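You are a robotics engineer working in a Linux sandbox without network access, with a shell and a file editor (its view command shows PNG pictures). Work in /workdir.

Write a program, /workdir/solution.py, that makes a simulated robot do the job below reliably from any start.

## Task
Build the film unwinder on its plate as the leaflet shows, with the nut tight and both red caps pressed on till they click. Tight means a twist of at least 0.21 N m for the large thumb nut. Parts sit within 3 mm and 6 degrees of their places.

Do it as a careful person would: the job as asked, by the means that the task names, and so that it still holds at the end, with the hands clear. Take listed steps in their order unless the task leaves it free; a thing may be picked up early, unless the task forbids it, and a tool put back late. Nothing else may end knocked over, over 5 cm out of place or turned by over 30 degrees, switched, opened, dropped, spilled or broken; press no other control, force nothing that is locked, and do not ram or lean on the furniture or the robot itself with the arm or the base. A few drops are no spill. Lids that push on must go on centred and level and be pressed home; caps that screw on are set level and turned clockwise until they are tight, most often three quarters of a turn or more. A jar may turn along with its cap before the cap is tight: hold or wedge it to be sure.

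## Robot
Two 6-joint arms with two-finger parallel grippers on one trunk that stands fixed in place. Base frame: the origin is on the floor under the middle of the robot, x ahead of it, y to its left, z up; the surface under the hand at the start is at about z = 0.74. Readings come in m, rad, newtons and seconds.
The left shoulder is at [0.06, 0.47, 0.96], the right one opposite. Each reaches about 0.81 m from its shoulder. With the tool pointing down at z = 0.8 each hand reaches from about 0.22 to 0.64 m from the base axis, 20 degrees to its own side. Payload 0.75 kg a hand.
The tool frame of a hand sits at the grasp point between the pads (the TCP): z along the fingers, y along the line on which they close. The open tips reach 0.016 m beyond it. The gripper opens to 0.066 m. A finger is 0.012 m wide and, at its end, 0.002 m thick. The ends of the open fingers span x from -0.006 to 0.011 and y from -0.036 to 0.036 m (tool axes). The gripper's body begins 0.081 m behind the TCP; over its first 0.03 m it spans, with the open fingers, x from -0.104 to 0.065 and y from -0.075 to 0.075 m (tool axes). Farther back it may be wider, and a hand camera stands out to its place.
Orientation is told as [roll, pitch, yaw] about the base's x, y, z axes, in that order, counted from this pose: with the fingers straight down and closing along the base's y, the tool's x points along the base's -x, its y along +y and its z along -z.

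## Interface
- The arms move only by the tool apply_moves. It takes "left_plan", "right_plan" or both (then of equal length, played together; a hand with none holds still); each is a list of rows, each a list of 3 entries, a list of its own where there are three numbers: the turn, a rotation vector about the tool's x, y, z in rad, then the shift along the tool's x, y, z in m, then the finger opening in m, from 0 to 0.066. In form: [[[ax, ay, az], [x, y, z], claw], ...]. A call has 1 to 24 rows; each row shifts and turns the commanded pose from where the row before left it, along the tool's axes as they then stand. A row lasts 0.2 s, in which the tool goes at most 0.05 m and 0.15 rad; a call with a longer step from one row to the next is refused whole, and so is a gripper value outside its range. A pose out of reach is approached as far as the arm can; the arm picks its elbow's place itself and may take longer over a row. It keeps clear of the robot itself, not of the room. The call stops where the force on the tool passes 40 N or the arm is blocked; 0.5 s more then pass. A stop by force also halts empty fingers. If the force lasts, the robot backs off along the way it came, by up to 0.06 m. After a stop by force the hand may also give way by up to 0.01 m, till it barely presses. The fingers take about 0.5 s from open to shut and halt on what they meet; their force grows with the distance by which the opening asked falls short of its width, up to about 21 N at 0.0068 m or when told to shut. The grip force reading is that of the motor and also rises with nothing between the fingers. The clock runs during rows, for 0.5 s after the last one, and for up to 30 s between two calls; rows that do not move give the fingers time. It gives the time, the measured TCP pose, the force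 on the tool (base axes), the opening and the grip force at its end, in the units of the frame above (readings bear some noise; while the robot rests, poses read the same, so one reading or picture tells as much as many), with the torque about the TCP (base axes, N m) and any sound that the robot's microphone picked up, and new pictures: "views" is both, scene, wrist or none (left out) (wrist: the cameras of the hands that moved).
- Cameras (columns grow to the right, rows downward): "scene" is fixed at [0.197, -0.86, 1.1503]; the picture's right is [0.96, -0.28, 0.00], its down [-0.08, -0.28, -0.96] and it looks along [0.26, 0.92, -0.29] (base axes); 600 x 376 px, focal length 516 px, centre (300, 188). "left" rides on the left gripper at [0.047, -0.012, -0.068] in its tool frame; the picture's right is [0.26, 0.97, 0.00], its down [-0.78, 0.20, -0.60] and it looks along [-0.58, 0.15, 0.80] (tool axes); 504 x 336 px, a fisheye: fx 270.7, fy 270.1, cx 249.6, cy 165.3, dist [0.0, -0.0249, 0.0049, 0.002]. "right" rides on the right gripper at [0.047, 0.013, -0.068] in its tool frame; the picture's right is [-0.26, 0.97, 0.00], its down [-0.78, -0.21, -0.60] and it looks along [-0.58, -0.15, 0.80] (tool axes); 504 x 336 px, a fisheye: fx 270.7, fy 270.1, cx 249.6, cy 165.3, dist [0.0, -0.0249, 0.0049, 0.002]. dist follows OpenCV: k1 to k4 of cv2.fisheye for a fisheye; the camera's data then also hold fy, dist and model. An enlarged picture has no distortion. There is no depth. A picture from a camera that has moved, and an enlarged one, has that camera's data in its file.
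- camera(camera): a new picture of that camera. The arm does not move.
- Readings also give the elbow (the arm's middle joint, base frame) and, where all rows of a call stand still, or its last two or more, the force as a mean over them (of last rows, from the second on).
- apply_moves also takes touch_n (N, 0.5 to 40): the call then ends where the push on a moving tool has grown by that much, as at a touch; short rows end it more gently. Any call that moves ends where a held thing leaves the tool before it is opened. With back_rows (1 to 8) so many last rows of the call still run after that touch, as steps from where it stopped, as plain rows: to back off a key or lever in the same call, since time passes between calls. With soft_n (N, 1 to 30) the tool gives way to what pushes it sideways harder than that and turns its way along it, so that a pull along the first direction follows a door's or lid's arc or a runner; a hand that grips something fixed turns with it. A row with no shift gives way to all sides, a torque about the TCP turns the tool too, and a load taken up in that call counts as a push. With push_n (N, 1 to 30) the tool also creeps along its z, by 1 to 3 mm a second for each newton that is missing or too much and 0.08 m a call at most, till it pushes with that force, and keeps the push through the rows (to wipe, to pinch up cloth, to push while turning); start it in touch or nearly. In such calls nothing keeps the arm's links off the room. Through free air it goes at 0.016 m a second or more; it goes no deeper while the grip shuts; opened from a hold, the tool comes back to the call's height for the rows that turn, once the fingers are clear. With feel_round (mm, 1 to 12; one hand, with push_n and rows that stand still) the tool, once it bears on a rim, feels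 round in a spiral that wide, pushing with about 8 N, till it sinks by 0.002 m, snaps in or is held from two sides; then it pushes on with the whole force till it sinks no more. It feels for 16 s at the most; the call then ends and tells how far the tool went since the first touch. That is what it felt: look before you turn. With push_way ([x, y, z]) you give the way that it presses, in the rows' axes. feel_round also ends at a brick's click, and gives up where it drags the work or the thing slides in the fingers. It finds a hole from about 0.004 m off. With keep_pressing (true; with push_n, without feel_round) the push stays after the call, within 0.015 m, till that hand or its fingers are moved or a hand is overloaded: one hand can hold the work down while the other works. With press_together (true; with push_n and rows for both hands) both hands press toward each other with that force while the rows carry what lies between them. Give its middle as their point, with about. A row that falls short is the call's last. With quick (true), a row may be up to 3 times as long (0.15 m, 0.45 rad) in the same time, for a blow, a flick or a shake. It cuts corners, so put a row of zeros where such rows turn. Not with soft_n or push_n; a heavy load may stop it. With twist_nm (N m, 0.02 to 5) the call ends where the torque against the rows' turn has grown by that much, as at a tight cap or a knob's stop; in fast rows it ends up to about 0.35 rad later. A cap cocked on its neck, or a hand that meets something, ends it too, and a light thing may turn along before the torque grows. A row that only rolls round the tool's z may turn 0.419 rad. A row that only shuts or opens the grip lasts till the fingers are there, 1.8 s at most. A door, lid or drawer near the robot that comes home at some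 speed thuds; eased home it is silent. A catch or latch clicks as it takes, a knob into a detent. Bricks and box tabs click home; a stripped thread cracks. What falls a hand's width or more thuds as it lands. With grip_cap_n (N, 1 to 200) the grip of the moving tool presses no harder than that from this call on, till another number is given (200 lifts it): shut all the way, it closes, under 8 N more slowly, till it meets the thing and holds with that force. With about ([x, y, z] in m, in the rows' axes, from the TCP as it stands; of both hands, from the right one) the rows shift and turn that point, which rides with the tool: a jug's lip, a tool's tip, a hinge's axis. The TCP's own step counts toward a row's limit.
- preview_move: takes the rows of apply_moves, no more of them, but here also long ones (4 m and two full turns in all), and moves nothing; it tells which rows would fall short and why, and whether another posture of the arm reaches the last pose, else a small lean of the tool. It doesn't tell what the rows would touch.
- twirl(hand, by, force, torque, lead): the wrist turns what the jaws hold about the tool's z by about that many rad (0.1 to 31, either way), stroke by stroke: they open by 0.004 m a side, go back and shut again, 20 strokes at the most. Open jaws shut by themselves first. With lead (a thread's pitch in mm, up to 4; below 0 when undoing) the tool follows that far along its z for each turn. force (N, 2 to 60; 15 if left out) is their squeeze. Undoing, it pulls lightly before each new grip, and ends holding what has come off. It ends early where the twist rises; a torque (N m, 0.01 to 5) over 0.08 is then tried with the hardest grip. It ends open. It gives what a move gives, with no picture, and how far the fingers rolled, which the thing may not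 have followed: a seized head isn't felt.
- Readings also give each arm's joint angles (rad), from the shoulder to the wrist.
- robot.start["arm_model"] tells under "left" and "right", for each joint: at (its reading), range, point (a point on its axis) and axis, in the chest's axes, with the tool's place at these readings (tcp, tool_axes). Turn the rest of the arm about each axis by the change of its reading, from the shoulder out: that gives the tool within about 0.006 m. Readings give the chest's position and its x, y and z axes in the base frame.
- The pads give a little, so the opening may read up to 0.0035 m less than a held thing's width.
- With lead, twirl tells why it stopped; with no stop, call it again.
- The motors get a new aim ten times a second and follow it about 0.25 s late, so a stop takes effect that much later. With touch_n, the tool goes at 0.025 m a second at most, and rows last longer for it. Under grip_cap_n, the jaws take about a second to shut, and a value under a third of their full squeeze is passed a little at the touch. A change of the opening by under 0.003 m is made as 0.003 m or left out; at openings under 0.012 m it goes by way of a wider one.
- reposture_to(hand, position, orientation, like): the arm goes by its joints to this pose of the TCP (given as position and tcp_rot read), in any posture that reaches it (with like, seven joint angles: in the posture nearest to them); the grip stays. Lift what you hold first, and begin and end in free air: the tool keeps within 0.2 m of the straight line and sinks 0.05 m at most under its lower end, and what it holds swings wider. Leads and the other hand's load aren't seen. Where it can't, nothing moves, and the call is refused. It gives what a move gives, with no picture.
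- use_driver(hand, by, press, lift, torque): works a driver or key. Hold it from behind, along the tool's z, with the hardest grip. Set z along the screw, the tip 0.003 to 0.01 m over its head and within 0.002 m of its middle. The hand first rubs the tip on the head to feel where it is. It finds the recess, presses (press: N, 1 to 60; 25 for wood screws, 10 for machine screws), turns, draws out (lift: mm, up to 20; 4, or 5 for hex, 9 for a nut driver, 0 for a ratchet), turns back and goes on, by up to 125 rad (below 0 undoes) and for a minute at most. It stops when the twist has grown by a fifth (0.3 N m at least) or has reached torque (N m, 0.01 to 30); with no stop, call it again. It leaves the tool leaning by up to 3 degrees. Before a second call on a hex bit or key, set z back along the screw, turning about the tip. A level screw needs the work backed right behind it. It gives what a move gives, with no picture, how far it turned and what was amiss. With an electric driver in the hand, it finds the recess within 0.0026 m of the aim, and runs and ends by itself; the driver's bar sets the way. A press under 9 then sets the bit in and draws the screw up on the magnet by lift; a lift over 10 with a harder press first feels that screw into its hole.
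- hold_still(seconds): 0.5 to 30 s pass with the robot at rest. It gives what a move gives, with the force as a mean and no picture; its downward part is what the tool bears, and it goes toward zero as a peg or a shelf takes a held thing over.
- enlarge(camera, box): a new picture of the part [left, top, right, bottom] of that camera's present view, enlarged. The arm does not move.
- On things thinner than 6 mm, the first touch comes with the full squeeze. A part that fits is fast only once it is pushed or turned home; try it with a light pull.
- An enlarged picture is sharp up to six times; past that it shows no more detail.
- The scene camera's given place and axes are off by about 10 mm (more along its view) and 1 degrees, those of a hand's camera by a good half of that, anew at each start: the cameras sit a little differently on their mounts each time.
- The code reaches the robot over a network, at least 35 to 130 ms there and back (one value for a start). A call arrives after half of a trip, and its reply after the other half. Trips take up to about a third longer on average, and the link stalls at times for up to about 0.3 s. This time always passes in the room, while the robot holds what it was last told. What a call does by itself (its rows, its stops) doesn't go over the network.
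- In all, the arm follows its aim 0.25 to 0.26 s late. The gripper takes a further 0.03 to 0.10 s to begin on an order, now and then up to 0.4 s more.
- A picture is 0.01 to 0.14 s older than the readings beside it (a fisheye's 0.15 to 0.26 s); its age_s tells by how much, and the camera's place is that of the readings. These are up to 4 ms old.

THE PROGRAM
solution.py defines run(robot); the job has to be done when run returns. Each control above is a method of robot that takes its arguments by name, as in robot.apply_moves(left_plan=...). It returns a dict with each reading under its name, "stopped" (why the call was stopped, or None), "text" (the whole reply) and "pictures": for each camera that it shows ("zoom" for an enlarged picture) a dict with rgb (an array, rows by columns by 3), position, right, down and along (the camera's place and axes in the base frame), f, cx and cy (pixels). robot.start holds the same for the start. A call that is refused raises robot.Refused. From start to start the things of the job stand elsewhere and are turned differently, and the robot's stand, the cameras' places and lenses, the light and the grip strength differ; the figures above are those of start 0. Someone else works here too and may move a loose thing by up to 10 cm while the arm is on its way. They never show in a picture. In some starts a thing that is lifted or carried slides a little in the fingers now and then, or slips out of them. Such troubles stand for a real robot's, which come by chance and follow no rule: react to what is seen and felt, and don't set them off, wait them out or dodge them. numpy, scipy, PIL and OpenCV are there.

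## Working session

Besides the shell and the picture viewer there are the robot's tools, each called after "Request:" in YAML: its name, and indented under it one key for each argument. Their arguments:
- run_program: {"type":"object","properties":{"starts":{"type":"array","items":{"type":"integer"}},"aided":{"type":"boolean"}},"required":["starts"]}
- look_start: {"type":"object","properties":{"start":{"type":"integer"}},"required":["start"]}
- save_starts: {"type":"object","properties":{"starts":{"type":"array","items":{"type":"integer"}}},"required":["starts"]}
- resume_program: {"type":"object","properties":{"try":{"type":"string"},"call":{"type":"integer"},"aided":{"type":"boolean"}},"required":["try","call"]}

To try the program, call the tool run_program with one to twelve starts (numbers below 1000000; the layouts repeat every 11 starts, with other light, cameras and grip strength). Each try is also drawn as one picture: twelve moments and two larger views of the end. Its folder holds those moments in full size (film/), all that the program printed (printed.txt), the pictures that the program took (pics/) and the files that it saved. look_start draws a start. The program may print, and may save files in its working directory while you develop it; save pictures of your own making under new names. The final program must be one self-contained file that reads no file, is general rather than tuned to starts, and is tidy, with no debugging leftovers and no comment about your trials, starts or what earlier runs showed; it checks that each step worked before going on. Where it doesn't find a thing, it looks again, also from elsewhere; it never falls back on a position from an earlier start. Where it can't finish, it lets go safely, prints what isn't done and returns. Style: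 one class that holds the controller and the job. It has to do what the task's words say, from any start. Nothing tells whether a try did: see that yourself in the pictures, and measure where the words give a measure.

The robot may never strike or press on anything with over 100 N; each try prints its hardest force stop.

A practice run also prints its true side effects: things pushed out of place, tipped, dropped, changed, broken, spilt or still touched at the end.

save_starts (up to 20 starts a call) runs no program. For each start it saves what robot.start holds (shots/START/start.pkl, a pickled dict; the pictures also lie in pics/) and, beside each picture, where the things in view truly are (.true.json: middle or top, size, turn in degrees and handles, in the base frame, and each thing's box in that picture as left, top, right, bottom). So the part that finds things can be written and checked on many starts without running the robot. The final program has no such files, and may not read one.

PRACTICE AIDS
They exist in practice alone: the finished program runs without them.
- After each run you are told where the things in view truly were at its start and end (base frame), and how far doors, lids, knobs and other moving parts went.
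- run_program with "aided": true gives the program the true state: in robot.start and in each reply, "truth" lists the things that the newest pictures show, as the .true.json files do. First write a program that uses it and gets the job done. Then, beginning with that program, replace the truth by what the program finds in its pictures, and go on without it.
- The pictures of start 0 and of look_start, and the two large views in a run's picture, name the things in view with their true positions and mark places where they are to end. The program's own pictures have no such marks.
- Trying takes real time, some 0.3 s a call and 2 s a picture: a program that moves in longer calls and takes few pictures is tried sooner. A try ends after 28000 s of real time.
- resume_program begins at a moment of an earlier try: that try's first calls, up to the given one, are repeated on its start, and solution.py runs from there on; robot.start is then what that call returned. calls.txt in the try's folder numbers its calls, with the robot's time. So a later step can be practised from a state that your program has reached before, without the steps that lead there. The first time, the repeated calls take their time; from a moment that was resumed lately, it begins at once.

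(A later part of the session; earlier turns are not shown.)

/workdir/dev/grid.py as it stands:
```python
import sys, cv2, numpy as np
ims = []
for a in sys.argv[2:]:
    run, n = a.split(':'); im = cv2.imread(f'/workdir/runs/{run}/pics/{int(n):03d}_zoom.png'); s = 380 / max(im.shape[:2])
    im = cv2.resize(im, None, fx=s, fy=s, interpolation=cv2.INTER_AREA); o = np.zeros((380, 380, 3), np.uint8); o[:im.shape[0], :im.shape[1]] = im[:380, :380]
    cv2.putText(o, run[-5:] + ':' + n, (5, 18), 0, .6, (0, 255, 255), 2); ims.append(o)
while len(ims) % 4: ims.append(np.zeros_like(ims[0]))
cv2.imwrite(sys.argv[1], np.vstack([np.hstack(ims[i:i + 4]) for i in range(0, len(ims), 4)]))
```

Request:
run_program:
  starts: [97001,97002,97003,97004,97005,97006,97007,97008,97009,97010,97011,97012]

```text
start 97001: the program ran to its end; ended at 897 s after 780 calls; force stops 0; side effects: none; picture: runs/058_start97001/film.png
truly, at the start (base frame, m): brake washer middle [0.608, -0.058, 0.744], turned 115.0 degrees; roll hub middle [0.324, -0.2, 0.756], turned -88.0 degrees; guard film roll middle [0.321, 0.085, 0.755], turned -180.0 degrees; clamp disc middle [0.291, -0.048, 0.747], turned 150.0 degrees; black guide roller middle [0.466, -0.212, 0.762], turned -1.0 degrees; white guide roller middle [0.605, -0.289, 0.762], turned 0.0 degrees; large thumb nut middle [0.592, -0.167, 0.747], turned -163.0 degrees; red end cap middle [0.551, 0.15, 0.747], turned 108.0 degrees; red end cap middle [0.507, 0.142, 0.747], turned 76.0 degrees; yellow plug middle [0.451, 0.207, 0.746], turned 90.0 degrees; yellow lead middle [0.326, 0.229, 0.743]; yellow plug middle [0.451, 0.251, 0.746], turned 90.0 degrees; blue plug middle [0.451, 0.295, 0.746], turned 90.0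 degrees; blue lead middle [0.326, 0.317, 0.743]; blue plug middle [0.451, 0.339, 0.746], turned 90.0 degrees; red plug middle [0.451, 0.383, 0.746], turned 90.0 degrees
truly, at the end (base frame, m): roll hub middle [0.48, -0.019, 0.772], turned -156.0 degrees; guard film roll middle [0.481, -0.019, 0.774], turned 161.0 degrees; clamp disc middle [0.48, -0.02, 0.796], turned 132.0 degrees; black guide roller middle [0.447, -0.117, 0.77], turned 7.0 degrees; white guide roller middle [0.512, -0.117, 0.77], turned 18.0 degrees; large thumb nut middle [0.48, -0.02, 0.81], turned -139.0 degrees; red end cap middle [0.447, -0.117, 0.801], turned 22.0 degrees; red end cap middle [0.513, -0.117, 0.801], turned -10.0 degrees; blue lead middle [0.326, 0.317, 0.743]; red lead middle [0.326, 0.405, 0.743]; red tape gun middle [0.409, -0.371, 0.769], turned 10.0 degrees; yellow lead middle [0.326, 0.229, 0.743]; brown carton left bottom flap middle [0.28, -0.535, 0.748], turned to 0.0 degrees (shut 90.0, open 0.0); blue plug middle [0.451, 0.339, 0.746], turned 90.0 degrees; red plug middle [0.451, 0.383, 0.746], turned 90.0 degrees; blue plug middle [0.451, 0.295, 0.746], turned 90.0 degrees
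truly, parts that move: brown carton left bottom flap turns from 90 (shut) to 0 (open) degrees: 0 at the start, 0 to 0 on the way, 0 at the end; brown carton left wall turns from 90 (shut) to 0 (open) degrees: 2 at the start, 2 to 2 on the way, 2 at the end; brown carton left top flap turns from 90 (shut) to 0 (open) degrees: 0 at the start, 0 to 0 on the way, 0 at the end; brown carton front bottom flap turns from 90 (shut) to 0 (open) degrees: 0 at the start, 0 to 0 on the way, 0 at the end
The film unwinder is built.

start 97002: the program ran to its end; ended at 807 s after 673 calls; force stops 0; side effects: none; picture: runs/058_start97002/film.png
truly, at the start (base frame, m): brake washer middle [0.214, -0.134, 0.744], turned -169.0 degrees; roll hub middle [0.311, -0.288, 0.756], turned -145.0 degrees; guard film roll middle [0.315, 0.017, 0.755], turned -127.0 degrees; clamp disc middle [0.318, -0.136, 0.747], turned -34.0 degrees; black guide roller middle [0.594, -0.138, 0.762], turned 55.0 degrees; white guide roller middle [0.431, -0.008, 0.762], turned -2.0 degrees; large thumb nut middle [0.601, -0.224, 0.747], turned -117.0 degrees; red end cap middle [0.556, -0.323, 0.747], turned -91.0 degrees; red end cap middle [0.595, -0.346, 0.747], turned 45.0 degrees; yellow lead middle [0.326, 0.129, 0.743]; yellow plug middle [0.451, 0.107, 0.746], turned 90.0 degrees; yellow plug middle [0.451, 0.151, 0.746], turned 90.0 degrees; blue plug middle [0.451, 0.195, 0.746], turned 90.0 degrees; blue lead middle [0.326, 0.217, 0.743]; blue plug middle [0.451, 0.239, 0.746], turned 90.0 degrees; red plug middle [0.451, 0.283, 0.746], turned 90.0 degrees
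truly, at the end (base frame, m): brake washer middle [0.481, -0.12, 0.752], turned -83.0 degrees; roll hub middle [0.48, -0.12, 0.772], turned -136.0 degrees; guard film roll middle [0.481, -0.12, 0.774], turned -152.0 degrees; clamp disc middle [0.48, -0.121, 0.796], turned -42.0 degrees; black guide roller middle [0.448, -0.217, 0.77], turned 106.0 degrees; white guide roller middle [0.513, -0.217, 0.77], turned -28.0 degrees; large thumb nut middle [0.48, -0.12, 0.81], turned -100.0 degrees; red end cap middle [0.447, -0.217, 0.801], turned -31.0 degrees; red end cap middle [0.513, -0.217, 0.801], turned 88.0 degrees; red lead middle [0.326, 0.305, 0.743]; blue lead middle [0.326, 0.217, 0.743]; red tape gun middle [0.409, -0.471, 0.769], turned 10.0 degrees; white plug middle [0.451, 0.371, 0.746], turned 90.0 degrees; red plug middle [0.451, 0.327, 0.746], turned 90.0 degrees; red plug middle [0.451, 0.283, 0.746], turned 90.0 degrees; blue plug middle [0.451, 0.239, 0.746], turned 90.0 degrees
The film unwinder is built.

start 97003: the program ran to its end; ended at 774 s after 678 calls; force stops 0; side effects: none; picture: runs/058_start97003/film.png
truly, at the start (base frame, m): brake washer middle [0.537, 0.033, 0.744], turned -77.0 degrees; roll hub middle [0.281, -0.255, 0.756], turned 80.0 degrees; guard film roll middle [0.323, 0.079, 0.755], turned -94.0 degrees; clamp disc middle [0.278, -0.118, 0.747], turned -156.0 degrees; black guide roller middle [0.321, -0.008, 0.762], turned 78.0 degrees; white guide roller middle [0.484, -0.299, 0.762], turned 29.0 degrees; large thumb nut middle [0.583, -0.062, 0.747], turned -56.0 degrees; red end cap middle [0.394, -0.083, 0.747], turned 139.0 degrees; red end cap middle [0.409, -0.269, 0.747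], turned -51.0 degrees; yellow lead middle [0.326, 0.179, 0.743]; yellow plug middle [0.451, 0.157, 0.746], turned 90.0 degrees; yellow plug middle [0.451, 0.201, 0.746], turned 90.0 degrees; blue lead middle [0.326, 0.267, 0.743]; blue plug middle [0.451, 0.245, 0.746], turned 90.0 degrees; blue plug middle [0.451, 0.289, 0.746], turned 90.0 degrees; red tape gun middle [0.409, -0.421, 0.769], turned 10.0 degrees
truly, at the end (base frame, m): brake washer middle [0.481, -0.07, 0.752], turned -86.0 degrees; roll hub middle [0.48, -0.07, 0.772], turned 79.0 degrees; guard film roll middle [0.48, -0.069, 0.774], turned -104.0 degrees; clamp disc middle [0.479, -0.07, 0.796], turned -180.0 degrees; black guide roller middle [0.447, -0.167, 0.77], turned 52.0 degrees; white guide roller middle [0.513, -0.166, 0.77], turned 81.0 degrees; large thumb nut middle [0.48, -0.07, 0.81], turned -50.0 degrees; red end cap middle [0.513, -0.167, 0.801], turned 153.0 degrees; red end cap middle [0.447, -0.167, 0.801], turned -42.0 degrees; red lead middle [0.326, 0.355, 0.743]; blue lead middle [0.326, 0.267, 0.743]; red tape gun middle [0.409, -0.421, 0.769], turned 10.0 degrees; yellow lead middle [0.326, 0.179, 0.743]; red plug middle [0.451, 0.333, 0.746], turned 90.0 degrees; red plug middle [0.451, 0.377, 0.746], turned 90.0 degrees; blue plug middle [0.451, 0.289, 0.746], turned 90.0 degrees
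truly, parts that move: brown carton left bottom flap turns from 90 (shut) to 0 (open) degrees: 0 at the start, 0 to 0 on the way, 0 at the end; brown carton left wall turns from 90 (shut) to 0 (open) degrees: 2 at the start, 2 to 2 on the way, 2 at the end; brown carton left top flap turns from 90 (shut) to 0 (open) degrees: 0 at the start, 0 to 0 on the way, 0 at the end; brown carton front top flap turns from 90 (shut) to 0 (open) degrees: 0 at the start, 0 to 0 on the way, 0 at the end
The film unwinder is built.

start 97004: the program ran to its end; ended at 788 s after 680 calls; force stops 0; side effects: none; picture: runs/058_start97004/film.png
truly, at the start (base frame, m): brake washer middle [0.445, -0.154, 0.744], turned -165.0 degrees; roll hub middle [0.335, -0.287, 0.756], turned 96.0 degrees; guard film roll middle [0.314, 0.02, 0.755], turned -119.0 degrees; clamp disc middle [0.333, -0.137, 0.747], turned 108.0 degrees; black guide roller middle [0.562, 0.002, 0.762], turned 99.0 degrees; white guide roller middle [0.442, -0.335, 0.762], turned 60.0 degrees; large thumb nut middle [0.649, -0.236, 0.747], turned 131.0 degrees; red end cap middle [0.434, -0.232, 0.747], turned -77.0 degrees; red end cap middle [0.62, -0.18, 0.747], turned 100.0 degrees; red tape gun middle [0.459, -0.471, 0.769], turned 10.0 degrees; yellow lead middle [0.376, 0.129, 0.743]; blue lead middle [0.376, 0.217, 0.743]; yellow plug middle [0.501, 0.107, 0.746], turned 90.0 degrees; yellow plug middle [0.501, 0.151, 0.746], turned 90.0 degrees; blue plug middle [0.501, 0.195, 0.746], turned 90.0 degrees; red lead middle [0.376, 0.305, 0.743]
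truly, at the end (base frame, m): roll hub middle [0.53, -0.12, 0.772], turned 96.0 degrees; guard film roll middle [0.531, -0.12, 0.774], turned -164.0 degrees; clamp disc middle [0.53, -0.119, 0.796], turned 90.0 degrees; black guide roller middle [0.498, -0.217, 0.77], turned 14.0 degrees; white guide roller middle [0.563, -0.217, 0.77], turned 69.0 degrees; large thumb nut middle [0.53, -0.12, 0.81], turned 133.0 degrees; red end cap middle [0.497, -0.217, 0.801], turned -77.0 degrees; red end cap middle [0.563, -0.217, 0.801], turned 100.0 degrees; red lead middle [0.376, 0.305, 0.743]; blue lead middle [0.376, 0.217, 0.743]; red tape gun middle [0.459, -0.471, 0.769], turned 10.0 degrees; red plug middle [0.501, 0.283, 0.746], turned 90.0 degrees; yellow lead middle [0.376, 0.129, 0.743]; blue plug middle [0.501, 0.239, 0.746], turned 90.0 degrees; brown carton left bottom flap middle [0.33, -0.635, 0.748], turned to 0.0 degrees (shut 90.0, open 0.0); blue plug middle [0.501, 0.195, 0.746], turned 90.0 degrees
truly, parts that move: brown carton left bottom flap turns from 90 (shut) to 0 (open) degrees: 0 at the start, 0 to 0 on the way, 0 at the end; brown carton left wall turns from 90 (shut) to 0 (open) degrees: 2 at the start, 2 to 2 on the way, 2 at the end; brown carton left top flap turns from 90 (shut) to 0 (open) degrees: 0 at the start, 0 to 0 on the way, 0 at the end
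The film unwinder is built.

start 97005: the program ran to its end; ended at 874 s after 732 calls; force stops 0; side effects: none; picture: runs/058_start97005/film.png
truly, at the start (base frame, m): brake washer middle [0.555, 0.226, 0.744], turned 171.0 degrees; roll hub middle [0.322, -0.11, 0.756], turned 178.0 degrees; guard film roll middle [0.339, 0.222, 0.755], turned -103.0 degrees; clamp disc middle [0.365, 0.028, 0.747], turned -82.0 degrees; black guide roller middle [0.464, 0.167, 0.762], turned -61.0 degrees; white guide roller middle [0.563, -0.122, 0.762], turned 123.0 degrees; large thumb nut middle [0.624, 0.106, 0.747], turned -106.0 degrees; red end cap middle [0.404, -0.065, 0.747], turned -33.0 degrees; red end cap middle [0.479, -0.116, 0.747], turned -99.0 degrees; yellow lead middle [0.376, 0.329, 0.743]; yellow plug middle [0.501, 0.307, 0.746], turned 90.0 degrees; yellow plug middle [0.501, 0.351, 0.746], turned 90.0 degrees; blue lead middle [0.376, 0.417, 0.743]; red tape gun middle [0.459, -0.271, 0.769], turned 10.0 degrees; blue plug middle [0.501, 0.395, 0.746], turned 90.0 degrees; blue plug middle [0.501, 0.439, 0.746], turned 90.0 degrees
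truly, at the end (base frame, m): brake washer middle [0.531, 0.08, 0.752], turned 145.0 degrees; roll hub middle [0.53, 0.08, 0.772], turned -156.0 degrees; guard film roll middle [0.53, 0.08, 0.774], turned -52.0 degrees; clamp disc middle [0.53, 0.081, 0.796], turned -73.0 degrees; black guide roller middle [0.498, -0.017, 0.77], turned -129.0 degrees; white guide roller middle [0.563, -0.016, 0.77], turned 175.0 degrees; large thumb nut middle [0.53, 0.08, 0.81], turned -27.0 degrees; red end cap middle [0.563, -0.017, 0.801], turned 18.0 degrees; red end cap middle [0.497, -0.017, 0.801], turned -48.0 degrees; brown carton left bottom flap middle [0.33, -0.435, 0.748], turned to 0.0 degrees (shut 90.0, open 0.0); yellow lead middle [0.376, 0.329, 0.743]; brown carton front bottom flap middle [0.326, -0.465, 0.742], turned to 0.0 degrees (shut 90.0, open 0.0); blue lead middle [0.376, 0.417, 0.743]; brown carton left wall middle [0.405, -0.435, 0.748], turned to 2.0 degrees (shut 90.0, open 0.0); red lead middle [0.376, 0.505, 0.743]; red tape gun middle [0.459, -0.271, 0.769], turned 10.0 degrees
truly, parts that move: brown carton left bottom flap turns from 90 (shut) to 0 (open) degrees: 0 at the start, 0 to 0 on the way, 0 at the end; brown carton left wall turns from 90 (shut) to 0 (open) degrees: 2 at the start, 2 to 2 on the way, 2 at the end; brown carton front bottom flap turns from 90 (shut) to 0 (open) degrees: 0 at the start, 0 to 0 on the way, 0 at the end; brown carton left top flap turns from 90 (shut) to 0 (open) degrees: 0 at the start, 0 to 0 on the way, 0 at the end; brown carton back bottom flap turns from 90 (shut) to 0 (open) degrees: 0 at the start, 0 to 0 on the way, 0 at the end
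The film unwinder is built.

start 97006: the program ran to its end; ended at 932 s after 787 calls; force stops 0; side effects: none; picture: runs/058_start97006/film.png
truly, at the start (base frame, m): brake washer middle [0.44, -0.259, 0.744], turned -57.0 degrees; roll hub middle [0.333, -0.249, 0.756], turned 10.0 degrees; guard film roll middle [0.315, 0.036, 0.755], turned -89.0 degrees; clamp disc middle [0.279, -0.119, 0.747], turned -4.0 degrees; black guide roller middle [0.578, -0.254, 0.762], turned -31.0 degrees; white guide roller middle [0.52, 0.031, 0.762], turned -19.0 degrees; large thumb nut middle [0.614, -0.179, 0.747], turned 96.0 degrees; red end cap middle [0.603, 0.061, 0.747], turned -168.0 degrees; red end cap middle [0.597, -0.088, 0.747], turned 30.0 degrees; yellow lead middle [0.326, 0.179, 0.743]; red tape gun middle [0.409, -0.421, 0.769], turned 10.0 degrees; yellow plug middle [0.451, 0.157, 0.746], turned 90.0 degrees; yellow plug middle [0.451, 0.201, 0.746], turned 90.0 degrees; blue lead middle [0.326, 0.267, 0.743]; blue plug middle [0.451, 0.245, 0.746], turned 90.0 degrees; blue plug middle [0.451, 0.289, 0.746], turned 90.0 degrees
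truly, at the end (base frame, m): brake washer middle [0.48, -0.07, 0.752], turned -39.0 degrees; roll hub middle [0.48, -0.07, 0.772], turned 19.0 degrees; guard film roll middle [0.481, -0.071, 0.774], turned -114.0 degrees; clamp disc middle [0.48, -0.07, 0.796], turned -22.0 degrees; black guide roller middle [0.446, -0.167, 0.77], turned -22.0 degrees; white guide roller middle [0.513, -0.167, 0.77], turned -79.0 degrees; large thumb nut middle [0.48, -0.07, 0.81], turned 132.0 degrees; red end cap middle [0.513, -0.167, 0.801], turned 23.0 degrees; red end cap middle [0.447, -0.167, 0.801], turned 80.0 degrees; red lead middle [0.326, 0.355, 0.743]; blue lead middle [0.326, 0.267, 0.743]; red tape gun middle [0.409, -0.421, 0.769], turned 10.0 degrees; yellow lead middle [0.326, 0.179, 0.743]; red plug middle [0.451, 0.377, 0.746], turned 90.0 degrees; white plug middle [0.451, 0.421, 0.746], turned 90.0 degrees; brown carton left bottom flap middle [0.28, -0.585, 0.748], turned to 0.0 degrees (shut 90.0, open 0.0)
truly, parts that move: brown carton left bottom flap turns from 90 (shut) to 0 (open) degrees: 0 at the start, 0 to 0 on the way, 0 at the end; brown carton left wall turns from 90 (shut) to 0 (open) degrees: 2 at the start, 2 to 2 on the way, 2 at the end
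Mishap: the right arm stopped: stopped in row 4 (right hand): the held thing left the tool; the commanded pose is now the measured one.
The film unwinder is built.

start 97007: the program ran to its end; ended at 875 s after 761 calls; force stops 0; side effects: none; picture: runs/058_start97007/film.png
truly, at the start (base frame, m): brake washer middle [0.424, 0.032, 0.744], turned -34.0 degrees; roll hub middle [0.324, -0.214, 0.756], turned -90.0 degrees; guard film roll middle [0.327, 0.106, 0.755], turned -92.0 degrees; clamp disc middle [0.361, -0.072, 0.747], turned 7.0 degrees; black guide roller middle [0.486, 0.09, 0.762], turned 97.0 degrees; white guide roller middle [0.473, -0.221, 0.762], turned 107.0 degrees; large thumb nut middle [0.52, 0.16, 0.747], turned 76.0 degrees; red end cap middle [0.437, 0.128, 0.747], turned 168.0 degrees; red end cap middle [0.554, -0.215, 0.747], turned 167.0 degrees; yellow lead middle [0.376, 0.229, 0.743]; blue lead middle [0.376, 0.317, 0.743]; yellow plug middle [0.501, 0.251, 0.746], turned 90.0 degrees; yellow plug middle [0.501, 0.207, 0.746], turned 90.0 degrees; blue plug middle [0.501, 0.295, 0.746], turned 90.0 degrees; blue plug middle [0.501, 0.339, 0.746], turned 90.0 degrees; red lead middle [0.376, 0.405, 0.743]
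truly, at the end (base frame, m): brake washer middle [0.53, -0.02, 0.752], turned -43.0 degrees; roll hub middle [0.529, -0.02, 0.772], turned 38.0 degrees; guard film roll middle [0.529, -0.02, 0.774], turned -110.0 degrees; clamp disc middle [0.53, -0.019, 0.796], turned -63.0 degrees; black guide roller middle [0.497, -0.117, 0.77], turned 27.0 degrees; white guide roller middle [0.563, -0.117, 0.77], turned 141.0 degrees; large thumb nut middle [0.53, -0.02, 0.81], turned -10.0 degrees; red end cap middle [0.563, -0.117, 0.801], turned -168.0 degrees; red end cap middle [0.497, -0.117, 0.801], turned 175.0 degrees; blue lead middle [0.376, 0.317, 0.743]; red lead middle [0.376, 0.405, 0.743]; yellow lead middle [0.376, 0.229, 0.743]; brown carton left bottom flap middle [0.33, -0.535, 0.748], turned to 0.0 degrees (shut 90.0, open 0.0); red tape gun middle [0.459, -0.371, 0.769], turned 10.0 degrees; brown carton front bottom flap middle [0.326, -0.565, 0.742], turned to 0.0 degrees (shut 90.0, open 0.0); brown carton left wall middle [0.405, -0.535, 0.748], turned to 2.0 degrees (shut 90.0, open 0.0)
truly, parts that move: brown carton left bottom flap turns from 90 (shut) to 0 (open) degrees: 0 at the start, 0 to 0 on the way, 0 at the end; brown carton front bottom flap turns from 90 (shut) to 0 (open) degrees: 0 at the start, 0 to 0 on the way, 0 at the end; brown carton left wall turns from 90 (shut) to 0 (open) degrees: 2 at the start, 2 to 2 on the way, 2 at the end; brown carton left top flap turns from 90 (shut) to 0 (open) degrees: 0 at the start, 0 to 0 on the way, 0 at the end
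Mishap: the roll hub is not where it was seen.
The film unwinder is built.

start 97008: the program ran to its end; ended at 791 s after 727 calls; force stops 0; side effects: none; picture: runs/058_start97008/film.png
truly, at the start (base frame, m): brake washer middle [0.648, -0.139, 0.744], turned 5.0 degrees; roll hub middle [0.372, -0.259, 0.756], turned -97.0 degrees; guard film roll middle [0.306, 0.059, 0.755], turned 111.0 degrees; clamp disc middle [0.41, -0.114, 0.747], turned -60.0 degrees; black guide roller middle [0.505, -0.245, 0.762], turned -79.0 degrees; white guide roller middle [0.272, -0.209, 0.762], turned -142.0 degrees; large thumb nut middle [0.469, 0.017, 0.747], turned -141.0 degrees; red end cap middle [0.421, 0.08, 0.747], turned 132.0 degrees; red end cap middle [0.319, -0.09, 0.747], turned -132.0 degrees; yellow lead middle [0.376, 0.179, 0.743]; yellow plug middle [0.501, 0.157, 0.746], turned 90.0 degrees; blue lead middle [0.376, 0.267, 0.743]; yellow plug middle [0.501, 0.201, 0.746], turned 90.0 degrees; blue plug middle [0.501, 0.245, 0.746], turned 90.0 degrees; blue plug middle [0.501, 0.289, 0.746], turned 90.0 degrees; red lead middle [0.376, 0.355, 0.743]
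truly, at the end (base frame, m): roll hub middle [0.53, -0.07, 0.772], turned -13.0 degrees; guard film roll middle [0.53, -0.069, 0.774], turned 79.0 degrees; clamp disc middle [0.53, -0.07, 0.796], turned -60.0 degrees; black guide roller middle [0.496, -0.167, 0.77], turned -71.0 degrees; white guide roller middle [0.564, -0.167, 0.77], turned -160.0 degrees; large thumb nut middle [0.53, -0.07, 0.81], turned -121.0 degrees; red end cap middle [0.563, -0.167, 0.801], turned 36.0 degrees; red end cap middle [0.497, -0.167, 0.801], turned -152.0 degrees; red lead middle [0.376, 0.355, 0.743]; blue lead middle [0.376, 0.267, 0.743]; red tape gun middle [0.459, -0.421, 0.769], turned 10.0 degrees; yellow lead middle [0.376, 0.179, 0.743]; brown carton left bottom flap middle [0.33, -0.585, 0.748], turned to 0.0 degrees (shut 90.0, open 0.0); red plug middle [0.501, 0.333, 0.746], turned 90.0 degrees; red plug middle [0.501, 0.377, 0.746], turned 90.0 degrees; blue plug middle [0.501, 0.289, 0.746], turned 90.0 degrees
truly, parts that move: brown carton left wall turns from 90 (shut) to 0 (open) degrees: 2 at the start, 2 to 2 on the way, 2 at the end; brown carton left bottom flap turns from 90 (shut) to 0 (open) degrees: 0 at the start, 0 to 0 on the way, 0 at the end; brown carton left top flap turns from 90 (shut) to 0 (open) degrees: 0 at the start, 0 to 0 on the way, 0 at the end
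Mishap: the red cap is not where it was seen.
The film unwinder is built.

start 97009: the program ran to its end; ended at 763 s after 677 calls; force stops 0; side effects: none; picture: runs/058_start97009/film.png
truly, at the start (base frame, m): brake washer middle [0.625, -0.157, 0.744], turned 161.0 degrees; roll hub middle [0.28, -0.224, 0.756], turned -105.0 degrees; guard film roll middle [0.322, 0.089, 0.755], turned -88.0 degrees; clamp disc middle [0.248, -0.064, 0.747], turned -46.0 degrees; black guide roller middle [0.474, -0.236, 0.762], turned -136.0 degrees; white guide roller middle [0.625, -0.223, 0.762], turned -103.0 degrees; large thumb nut middle [0.367, -0.096, 0.747], turned 87.0 degrees; red end cap middle [0.524, -0.284, 0.747], turned -118.0 degrees; red end cap middle [0.606, -0.048, 0.747], turned -147.0 degrees; yellow lead middle [0.326, 0.179, 0.743]; yellow plug middle [0.451, 0.157, 0.746], turned 90.0 degrees; yellow plug middle [0.451, 0.201, 0.746], turned 90.0 degrees; blue plug middle [0.451, 0.245, 0.746], turned 90.0 degrees; blue lead middle [0.326, 0.267, 0.743]; blue plug middle [0.451, 0.289, 0.746], turned 90.0 degrees; red plug middle [0.451, 0.333, 0.746], turned 90.0 degrees
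truly, at the end (base frame, m): roll hub middle [0.48, -0.07, 0.772], turned -114.0 degrees; guard film roll middle [0.481, -0.069, 0.774], turned -115.0 degrees; clamp disc middle [0.48, -0.069, 0.796], turned -63.0 degrees; black guide roller middle [0.447, -0.167, 0.77], turned -128.0 degrees; white guide roller middle [0.514, -0.166, 0.77], turned -97.0 degrees; large thumb nut middle [0.48, -0.07, 0.81], turned 88.0 degrees; red end cap middle [0.513, -0.167, 0.801], turned -101.0 degrees; red end cap middle [0.447, -0.167, 0.801], turned -50.0 degrees; red lead middle [0.326, 0.355, 0.743]; blue lead middle [0.326, 0.267, 0.743]; red tape gun middle [0.409, -0.421, 0.769], turned 10.0 degrees; yellow lead middle [0.326, 0.179, 0.743]; red plug middle [0.451, 0.333, 0.746], turned 90.0 degrees; red plug middle [0.451, 0.377, 0.746], turned 90.0 degrees; blue plug middle [0.451, 0.289, 0.746], turned 90.0 degrees; white plug middle [0.451, 0.421, 0.746], turned 90.0 degrees
truly, parts that move: brown carton left bottom flap turns from 90 (shut) to 0 (open) degrees: 0 at the start, 0 to 0 on the way, 0 at the end; brown carton left top flap turns from 90 (shut) to 0 (open) degrees: 0 at the start, 0 to 0 on the way, 0 at the end
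Mishap: the red cap is not where it was seen.
The film unwinder is built.

start 97010: the program ran to its end; ended at 807 s after 702 calls; force stops 0; side effects: none; picture: runs/058_start97010/film.png
truly, at the start (base frame, m): brake washer middle [0.605, 0.219, 0.744], turned 96.0 degrees; roll hub middle [0.314, -0.094, 0.756], turned -85.0 degrees; guard film roll middle [0.386, 0.209, 0.755], turned 17.0 degrees; clamp disc middle [0.326, 0.041, 0.747], turned 85.0 degrees; black guide roller middle [0.515, -0.081, 0.762], turned -125.0 degrees; white guide roller middle [0.587, -0.134, 0.762], turned 42.0 degrees; large thumb nut middle [0.412, 0.06, 0.747], turned -45.0 degrees; red end cap middle [0.63, 0.087, 0.747], turned -104.0 degrees; red end cap middle [0.441, -0.051, 0.747], turned -60.0 degrees; red tape gun middle [0.459, -0.271, 0.769], turned 10.0 degrees; yellow lead middle [0.376, 0.329, 0.743]; yellow plug middle [0.501, 0.307, 0.746], turned 90.0 degrees; yellow plug middle [0.501, 0.351, 0.746], turned 90.0 degrees; blue lead middle [0.376, 0.417, 0.743]; blue plug middle [0.501, 0.395, 0.746], turned 90.0 degrees; brown carton left bottom flap middle [0.33, -0.435, 0.748], turned to 0.0 degrees (shut 90.0, open 0.0)
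truly, at the end (base frame, m): brake washer middle [0.53, 0.08, 0.752], turned 35.0 degrees; roll hub middle [0.53, 0.08, 0.772], turned -60.0 degrees; guard film roll middle [0.531, 0.079, 0.774], turned 51.0 degrees; clamp disc middle [0.531, 0.08, 0.796], turned 102.0 degrees; black guide roller middle [0.497, -0.017, 0.77], turned -124.0 degrees; white guide roller middle [0.563, -0.016, 0.77], turned 102.0 degrees; large thumb nut middle [0.53, 0.08, 0.81], turned -45.0 degrees; red end cap middle [0.497, -0.017, 0.801], turned -36.0 degrees; red end cap middle [0.563, -0.017, 0.801], turned -8.0 degrees; brown carton left bottom flap middle [0.33, -0.435, 0.748], turned to 0.0 degrees (shut 90.0, open 0.0); yellow lead middle [0.376, 0.329, 0.743]; brown carton front bottom flap middle [0.326, -0.465, 0.742], turned to 0.0 degrees (shut 90.0, open 0.0); blue lead middle [0.376, 0.417, 0.743]; brown carton left wall middle [0.405, -0.435, 0.748], turned to 2.0 degrees (shut 90.0, open 0.0); red tape gun middle [0.459, -0.271, 0.769], turned 10.0 degrees; red lead middle [0.376, 0.505, 0.743]
truly, parts that move: brown carton left bottom flap turns from 90 (shut) to 0 (open) degrees: 0 at the start, 0 to 0 on the way, 0 at the end; brown carton left wall turns from 90 (shut) to 0 (open) degrees: 2 at the start, 2 to 2 on the way, 2 at the end; brown carton front bottom flap turns from 90 (shut) to 0 (open) degrees: 0 at the start, 0 to 0 on the way, 0 at the end; brown carton left top flap turns from 90 (shut) to 0 (open) degrees: 0 at the start, 0 to 0 on the way, 0 at the end; brown carton back bottom flap turns from 90 (shut) to 0 (open) degrees: 0 at the start, 0 to 0 on the way, 0 at the end
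The film unwinder is built.

start 97011: the program ran to its end; ended at 783 s after 681 calls; force stops 0; side effects: none; picture: runs/058_start97011/film.png
truly, at the start (base frame, m): brake washer middle [0.302, -0.053, 0.744], turned 84.0 degrees; roll hub middle [0.318, -0.261, 0.756], turned -88.0 degrees; guard film roll middle [0.334, 0.071, 0.755], turned -61.0 degrees; clamp disc middle [0.507, 0.069, 0.747], turned -151.0 degrees; black guide roller middle [0.344, -0.154, 0.762], turned -97.0 degrees; white guide roller middle [0.369, -0.097, 0.762], turned -70.0 degrees; large thumb nut middle [0.514, -0.272, 0.747], turned 14.0 degrees; red end cap middle [0.616, -0.184, 0.747], turned 154.0 degrees; red end cap middle [0.587, -0.117, 0.747], turned 85.0 degrees; red tape gun middle [0.409, -0.421, 0.769], turned 10.0 degrees; yellow lead middle [0.326, 0.179, 0.743]; yellow plug middle [0.451, 0.157, 0.746], turned 90.0 degrees; yellow plug middle [0.451, 0.201, 0.746], turned 90.0 degrees; blue plug middle [0.451, 0.245, 0.746], turned 90.0 degrees; blue lead middle [0.326, 0.267, 0.743]; blue plug middle [0.451, 0.289, 0.746], turned 90.0 degrees
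truly, at the end (base frame, m): brake washer middle [0.48, -0.07, 0.752], turned 65.0 degrees; roll hub middle [0.48, -0.071, 0.772], turned -80.0 degrees; guard film roll middle [0.481, -0.07, 0.774], turned -85.0 degrees; clamp disc middle [0.48, -0.07, 0.796], turned 149.0 degrees; black guide roller middle [0.447, -0.167, 0.77], turned -105.0 degrees; white guide roller middle [0.513, -0.167, 0.77], turned -87.0 degrees; large thumb nut middle [0.48, -0.07, 0.81], turned 23.0 degrees; red end cap middle [0.447, -0.167, 0.801], turned 179.0 degrees; red end cap middle [0.513, -0.167, 0.801], turned 85.0 degrees; red lead middle [0.326, 0.355, 0.743]; blue lead middle [0.326, 0.267, 0.743]; red tape gun middle [0.409, -0.421, 0.769], turned 10.0 degrees; yellow lead middle [0.326, 0.179, 0.743]; red plug middle [0.451, 0.333, 0.746], turned 90.0 degrees; red plug middle [0.451, 0.377, 0.746], turned 90.0 degrees; blue plug middle [0.451, 0.289, 0.746], turned 90.0 degrees
truly, parts that move: brown carton left wall turns from 90 (shut) to 0 (open) degrees: 2 at the start, 2 to 2 on the way, 2 at the end; brown carton left bottom flap turns from 90 (shut) to 0 (open) degrees: 0 at the start, 0 to 0 on the way, 0 at the end; brown carton left top flap turns from 90 (shut) to 0 (open) degrees: 0 at the start, 0 to 0 on the way, 0 at the end
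The film unwinder is built.

start 97012: the program ran to its end; ended at 797 s after 709 calls; force stops 0; side effects: none; picture: runs/058_start97012/film.png
truly, at the start (base frame, m): brake washer middle [0.608, -0.058, 0.744], turned 115.0 degrees; roll hub middle [0.324, -0.2, 0.756], turned -88.0 degrees; guard film roll middle [0.321, 0.085, 0.755], turned -180.0 degrees; clamp disc middle [0.291, -0.048, 0.747], turned 150.0 degrees; black guide roller middle [0.466, -0.212, 0.762], turned -1.0 degrees; white guide roller middle [0.605, -0.289, 0.762], turned 0.0 degrees; large thumb nut middle [0.592, -0.167, 0.747], turned -163.0 degrees; red end cap middle [0.551, 0.15, 0.747], turned 108.0 degrees; red end cap middle [0.507, 0.142, 0.747], turned 76.0 degrees; yellow lead middle [0.326, 0.229, 0.743]; red tape gun middle [0.409, -0.371, 0.769], turned 10.0 degrees; yellow plug middle [0.451, 0.207, 0.746], turned 90.0 degrees; yellow plug middle [0.451, 0.251, 0.746], turned 90.0 degrees; blue lead middle [0.326, 0.317, 0.743]; blue plug middle [0.451, 0.295, 0.746], turned 90.0 degrees; blue plug middle [0.451, 0.339, 0.746], turned 90.0 degrees
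truly, at the end (base frame, m): roll hub middle [0.481, -0.02, 0.772], turned -156.0 degrees; guard film roll middle [0.48, -0.02, 0.774], turned 161.0 degrees; clamp disc middle [0.479, -0.02, 0.796], turned 132.0 degrees; black guide roller middle [0.447, -0.118, 0.77], turned 4.0 degrees; white guide roller middle [0.513, -0.117, 0.77], turned 18.0 degrees; large thumb nut middle [0.48, -0.02, 0.81], turned -150.0 degrees; red end cap middle [0.447, -0.117, 0.801], turned 25.0 degrees; red end cap middle [0.513, -0.117, 0.801], turned -9.0 degrees; blue lead middle [0.326, 0.317, 0.743]; red lead middle [0.326, 0.405, 0.743]; red tape gun middle [0.409, -0.371, 0.769], turned 10.0 degrees; yellow lead middle [0.326, 0.229, 0.743]; brown carton left bottom flap middle [0.28, -0.535, 0.748], turned to 0.0 degrees (shut 90.0, open 0.0); blue plug middle [0.451, 0.339, 0.746], turned 90.0 degrees; red plug middle [0.451, 0.383, 0.746], turned 90.0 degrees; blue plug middle [0.451, 0.295, 0.746], turned 90.0 degrees
truly, parts that move: brown carton left wall turns from 90 (shut) to 0 (open) degrees: 2 at the start, 2 to 2 on the way, 2 at the end; brown carton left bottom flap turns from 90 (shut) to 0 (open) degrees: 0 at the start, 0 to 0 on the way, 0 at the end; brown carton left top flap turns from 90 (shut) to 0 (open) degrees: 0 at the start, 0 to 0 on the way, 0 at the end; brown carton front bottom flap turns from 90 (shut) to 0 (open) degrees: 0 at the start, 0 to 0 on the way, 0 at the end
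The film unwinder is built.
```

```bash
cd /workdir && d=runs/058_start97006; ls $d $d/film; head -3 $d/calls.txt | cut -c1-300; grep -n "left the tool\|reposture" $d/calls.txt | cut -c1-300
```

```text
runs/058_start97006:
calls.txt
film
film.png
pics
printed.txt
solution.py

runs/058_start97006/film:
00_0s.png
01_40s.png
02_82s.png
03_116s.png
04_162s.png
05_229s.png
06_314s.png
07_433s.png
08_601s.png
09_703s.png
10_821s.png
11_932s.png
1 1.0 s apply_moves
2 2.1 s hold_still
3 2.3 s enlarge
174:174 184.3 s reposture_to
```

View /workdir/runs/058_start97006/film.png

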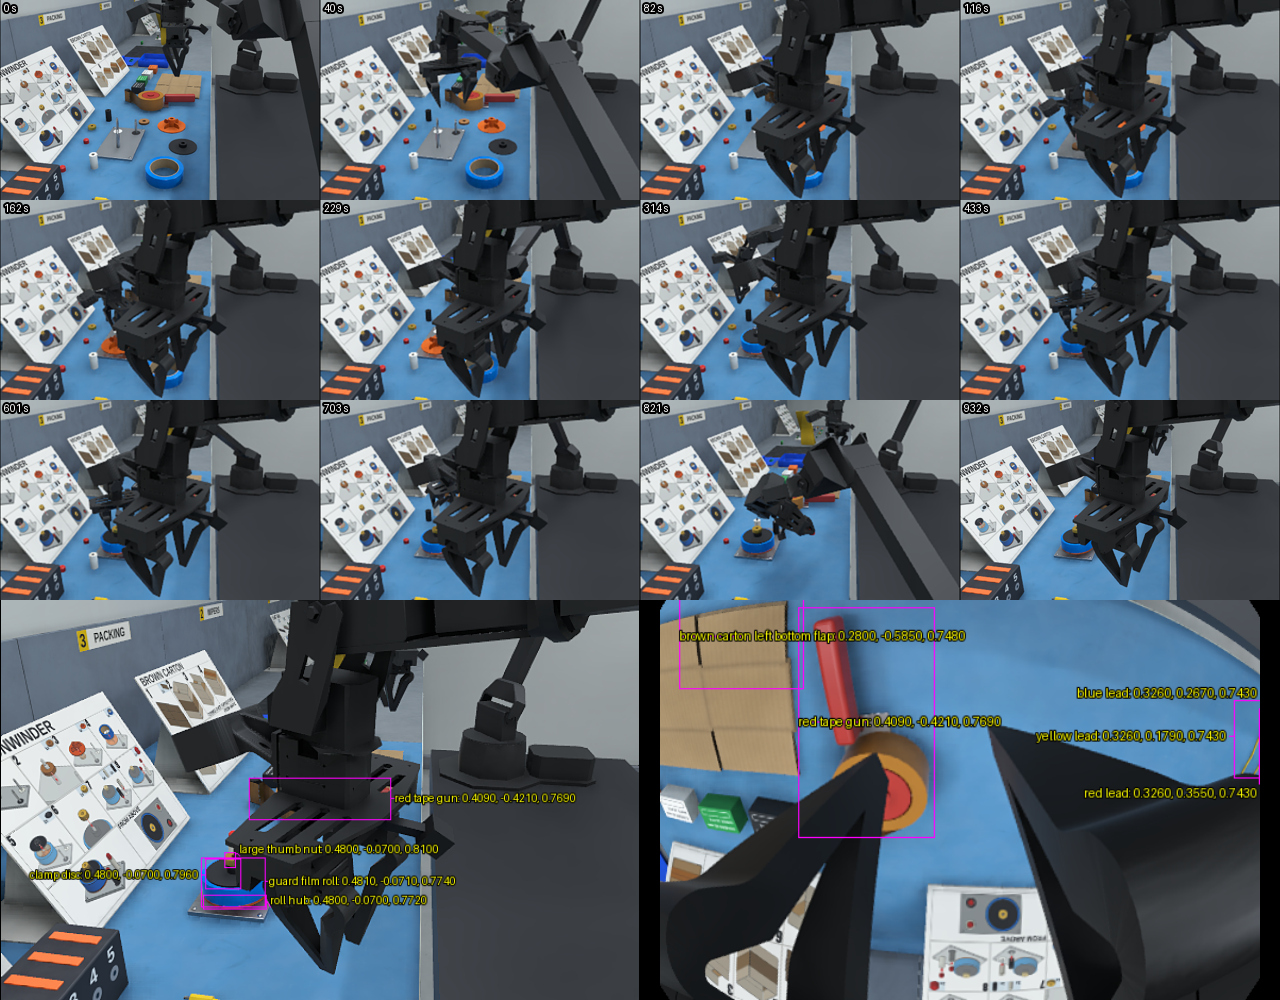

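```bash
cd /workdir; d=runs/058_start97006; sed -n 150,205p $d/calls.txt | grep -n "enlarge\|repost"; ls $d/pics | grep png | sed -n 22,44p | tr '\n' ' '; cmp solution.py bak/final_058.py && cmp solution.py $d/solution.py && echo same
```

```text
5:154 163.7 s enlarge
9:158 168.2 s enlarge
13:162 171.6 s enlarge
25:174 184.3 s reposture_to
28:177 187.4 s enlarge
30:179 188.7 s enlarge
33:182 192.2 s enlarge
35:184 193.5 s enlarge
38:187 198.2 s enlarge
40:189 199.5 s enlarge
44:193 203.4 s enlarge
47:196 206.2 s enlarge
50:199 209.3 s enlarge
53:202 212.0 s enlarge
085_zoom.png 122_zoom.png 126_zoom.png 131_zoom.png 146_zoom.png 148_zoom.png 178_zoom.png 182_zoom.png 187_zoom.png 203_zoom.png 205_zoom.png 209_zoom.png 211_zoom.png 214_zoom.png 216_zoom.png 221_zoom.png 224_zoom.png 227_zoom.png 230_zoom.png 235_zoom.png 239_zoom.png 253_zoom.png 255_zoom.png same
```

```bash
cd /workdir && python3 dev/grid.py v/a.png 058_start97006:182 058_start97006:187 058_start97006:205 058_start97006:224
```

```text
(no output)
```

View /workdir/v/a.png

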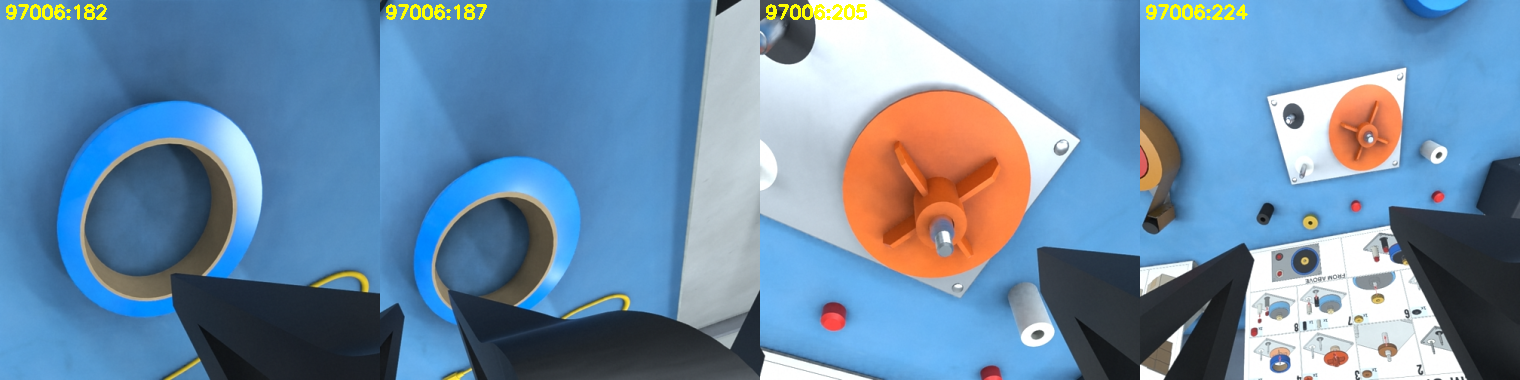

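```bash
cd /workdir && cat dev/undo.py; ls dev; tail -3 runs/058_start97012/calls.txt; cat runs/051_start95012/printed.txt | tail -8; diff <(sed -n '/^def run/,$p' runs/051_start95012/solution.py | tail -40) /dev/null | tail -45
```

```text
def build(self):
    nut = self.parts[4]
    for a in self.arms.values(): a.astray = True; a.opening = self.width(a); self.regain(a); a.parked = True
    stroke = best_stroke(self.costs(nut, self.seat(nut, NUT_SEAT), nut.post))
    arm, grip, pad = self.arms[stroke.way[0]], grip_pose(NUT, stroke.way[1], 0), (0, 0, TIP_Z)
    self.approach(arm, nut, grip, stroke.last)
    place = self.seat(nut, nut.frame[2, 3] - self.plate[2, 3])
    for rep in range(2):
        self.grip(arm, nut, grip, stroke.last)
        hs = np.arange(stroke.last, stroke.last + 1.3, 0.05); tw = []
        for a, z in zip(hs, hs[1:]):
            self.swing(arm, place, grip, a, z); tw.append((round(self.twist(arm) * 100), round(-self.reading[arm.hand + '_moment'][2] * 100)))
        print('undo twist', [t[0] for t in tw]); print('Mz', [t[1] for t in tw])
        self.let_go(arm); self.swing(arm, place, grip, hs[-1], stroke.last)
        self.settle(arm, turned_to(place, stroke.last) @ grip, pad, 1.5 * MM, 3 * MM, 4 * MM, 4)
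    self.withdraw(arm)
UnwinderBuilder.build = build
arm0.py
base.py
bend.py
cams.pkl
cams2.pkl
cams3.pkl
cands.py
cast.py
col.py
d1.py
dims.py
drop.py
e1.py
e2.py
e3.py
e4.py
edge0.py
fall.py
fing.py
fit0.py
fit1.py
fit2.py
fit3.py
grid.py
h1.py
h2.py
h3.py
h4.py
hmap.py
j1.py
j2.py
j3.py
j4.py
j5.py
kin0.py
kin1.py
log.py
mkreg.py
multi.py
p1.py
p2.py
panel.py
plans.py
plot.py
q.py
reg.py
regshow.py
seek.py
show.py
stance.py
stock.py
stock2.py
stress.py
t1.py
t2.py
t_find.py
t_fit.py
t_lead.py
t_plan.py
topple.py
undo.py
wb.py
707 792.8 s apply_moves
708 793.8 s apply_moves
709 797.1 s apply_moves
745 undo twist [-37, -33, -27, -27, -15, -13, -17, -5, -10, -14, -16, -13, -5, -11, -3, -6, -9, -2, 2, -7, -4, 0, 0, -3, -6]
745 Mz [34, 39, 20, 26, 20, 20, 16, 12, 15, 12, 14, 8, 11, 10, 9, 9, 7, 7, 2, 3, 6, 3, 2, 5, 10]
775 undo twist [-1, -9, -5, -4, -9, -4, -9, -1, -9, 2, -11, -1, -6, 0, -5, -5, -7, -10, -5, -3, -1, -5, 1, -5, 0]
775 Mz [7, 7, 8, 5, 8, 10, 9, 7, 9, 3, 11, 5, 6, 6, 6, 9, 7, 10, 4, 9, 0, 5, 4, 5, 5]
1,40d0
<     r = _glide(self, arm, goals, *a, **k)
<     P('      g', NCALL[0], arm.hand[0], 'to', goals[-1][:3, 3] * 1e3, 'miss', self.miss(arm, goals[-1], (0, 0, 0)) * 1e3, 'lead', (arm.aim - arm.angles) * 1e3, 'q3 %.2f' % arm.angles[2], 'F', self.force(arm), 'edges', np.array(arm.edges) * 1e3)
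<     return r
< UnwinderBuilder.glide = glide
< _best_fit = UnwinderBuilder.best_fit
< def best_fit(self, view, part, guesses, spread, span):
<     view.task = dict(kind=part.kind.name, guesses=guesses, spread=spread, span=span, others=[(p.kind.name, view.tool @ p.held if p is view.arm.load else p.frame) for p in self.parts if p is not part and p.frame is not None], seat=self.seat(part), held=part is view.arm.load)
<     return _best_fit(self, view, part, guesses, spread, span)
< UnwinderBuilder.best_fit = best_fit
< _advance = UnwinderBuilder.advance
< def advance(self, part):
<     if part.fitted: return True
<     save(self, f'at{NCALL[0]}'); P('ADVANCE', NCALL[0], part.kind.name); return _advance(self, part)
< UnwinderBuilder.advance = advance
< def run(robot):
<     try:
<         if os.path.exists('/workdir/dev/resume.txt'):
<             path = open('/workdir/dev/resume.txt').read().strip(); b = restore(robot, '/workdir/runs/' + path); NCALL[0] = int(path.split('at')[-1][:-4]); UnwinderBuilder.survey = lambda self: True; b.build()
<         else: UnwinderBuilder(Counted(robot)).build()
<     except Exception: P(traceback.format_exc()); raise
<     finally: dump()
< 
< 
< def build(self):
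<     nut = self.parts[4]
<     for a in self.arms.values(): a.astray = True; a.opening = self.width(a); self.regain(a); a.parked = True
<     stroke = best_stroke(self.costs(nut, self.seat(nut, NUT_SEAT), nut.post))
<     arm, grip, pad = self.arms[stroke.way[0]], grip_pose(NUT, stroke.way[1], 0), (0, 0, TIP_Z)
<     self.approach(arm, nut, grip, stroke.last)
<     place = self.seat(nut, nut.frame[2, 3] - self.plate[2, 3])
<     for rep in range(2):
<         self.grip(arm, nut, grip, stroke.last)
<         hs = np.arange(stroke.last, stroke.last + 1.3, 0.05); tw = []
<         for a, z in zip(hs, hs[1:]):
<             self.swing(arm, place, grip, a, z); tw.append((round(self.twist(arm) * 100), round(-self.reading[arm.hand + '_moment'][2] * 100)))
<         print('undo twist', [t[0] for t in tw]); print('Mz', [t[1] for t in tw])
<         self.let_go(arm); self.swing(arm, place, grip, hs[-1], stroke.last)
<         self.settle(arm, turned_to(place, stroke.last) @ grip, pad, 1.5 * MM, 3 * MM, 4 * MM, 4)
<     self.withdraw(arm)
< UnwinderBuilder.build = build
```

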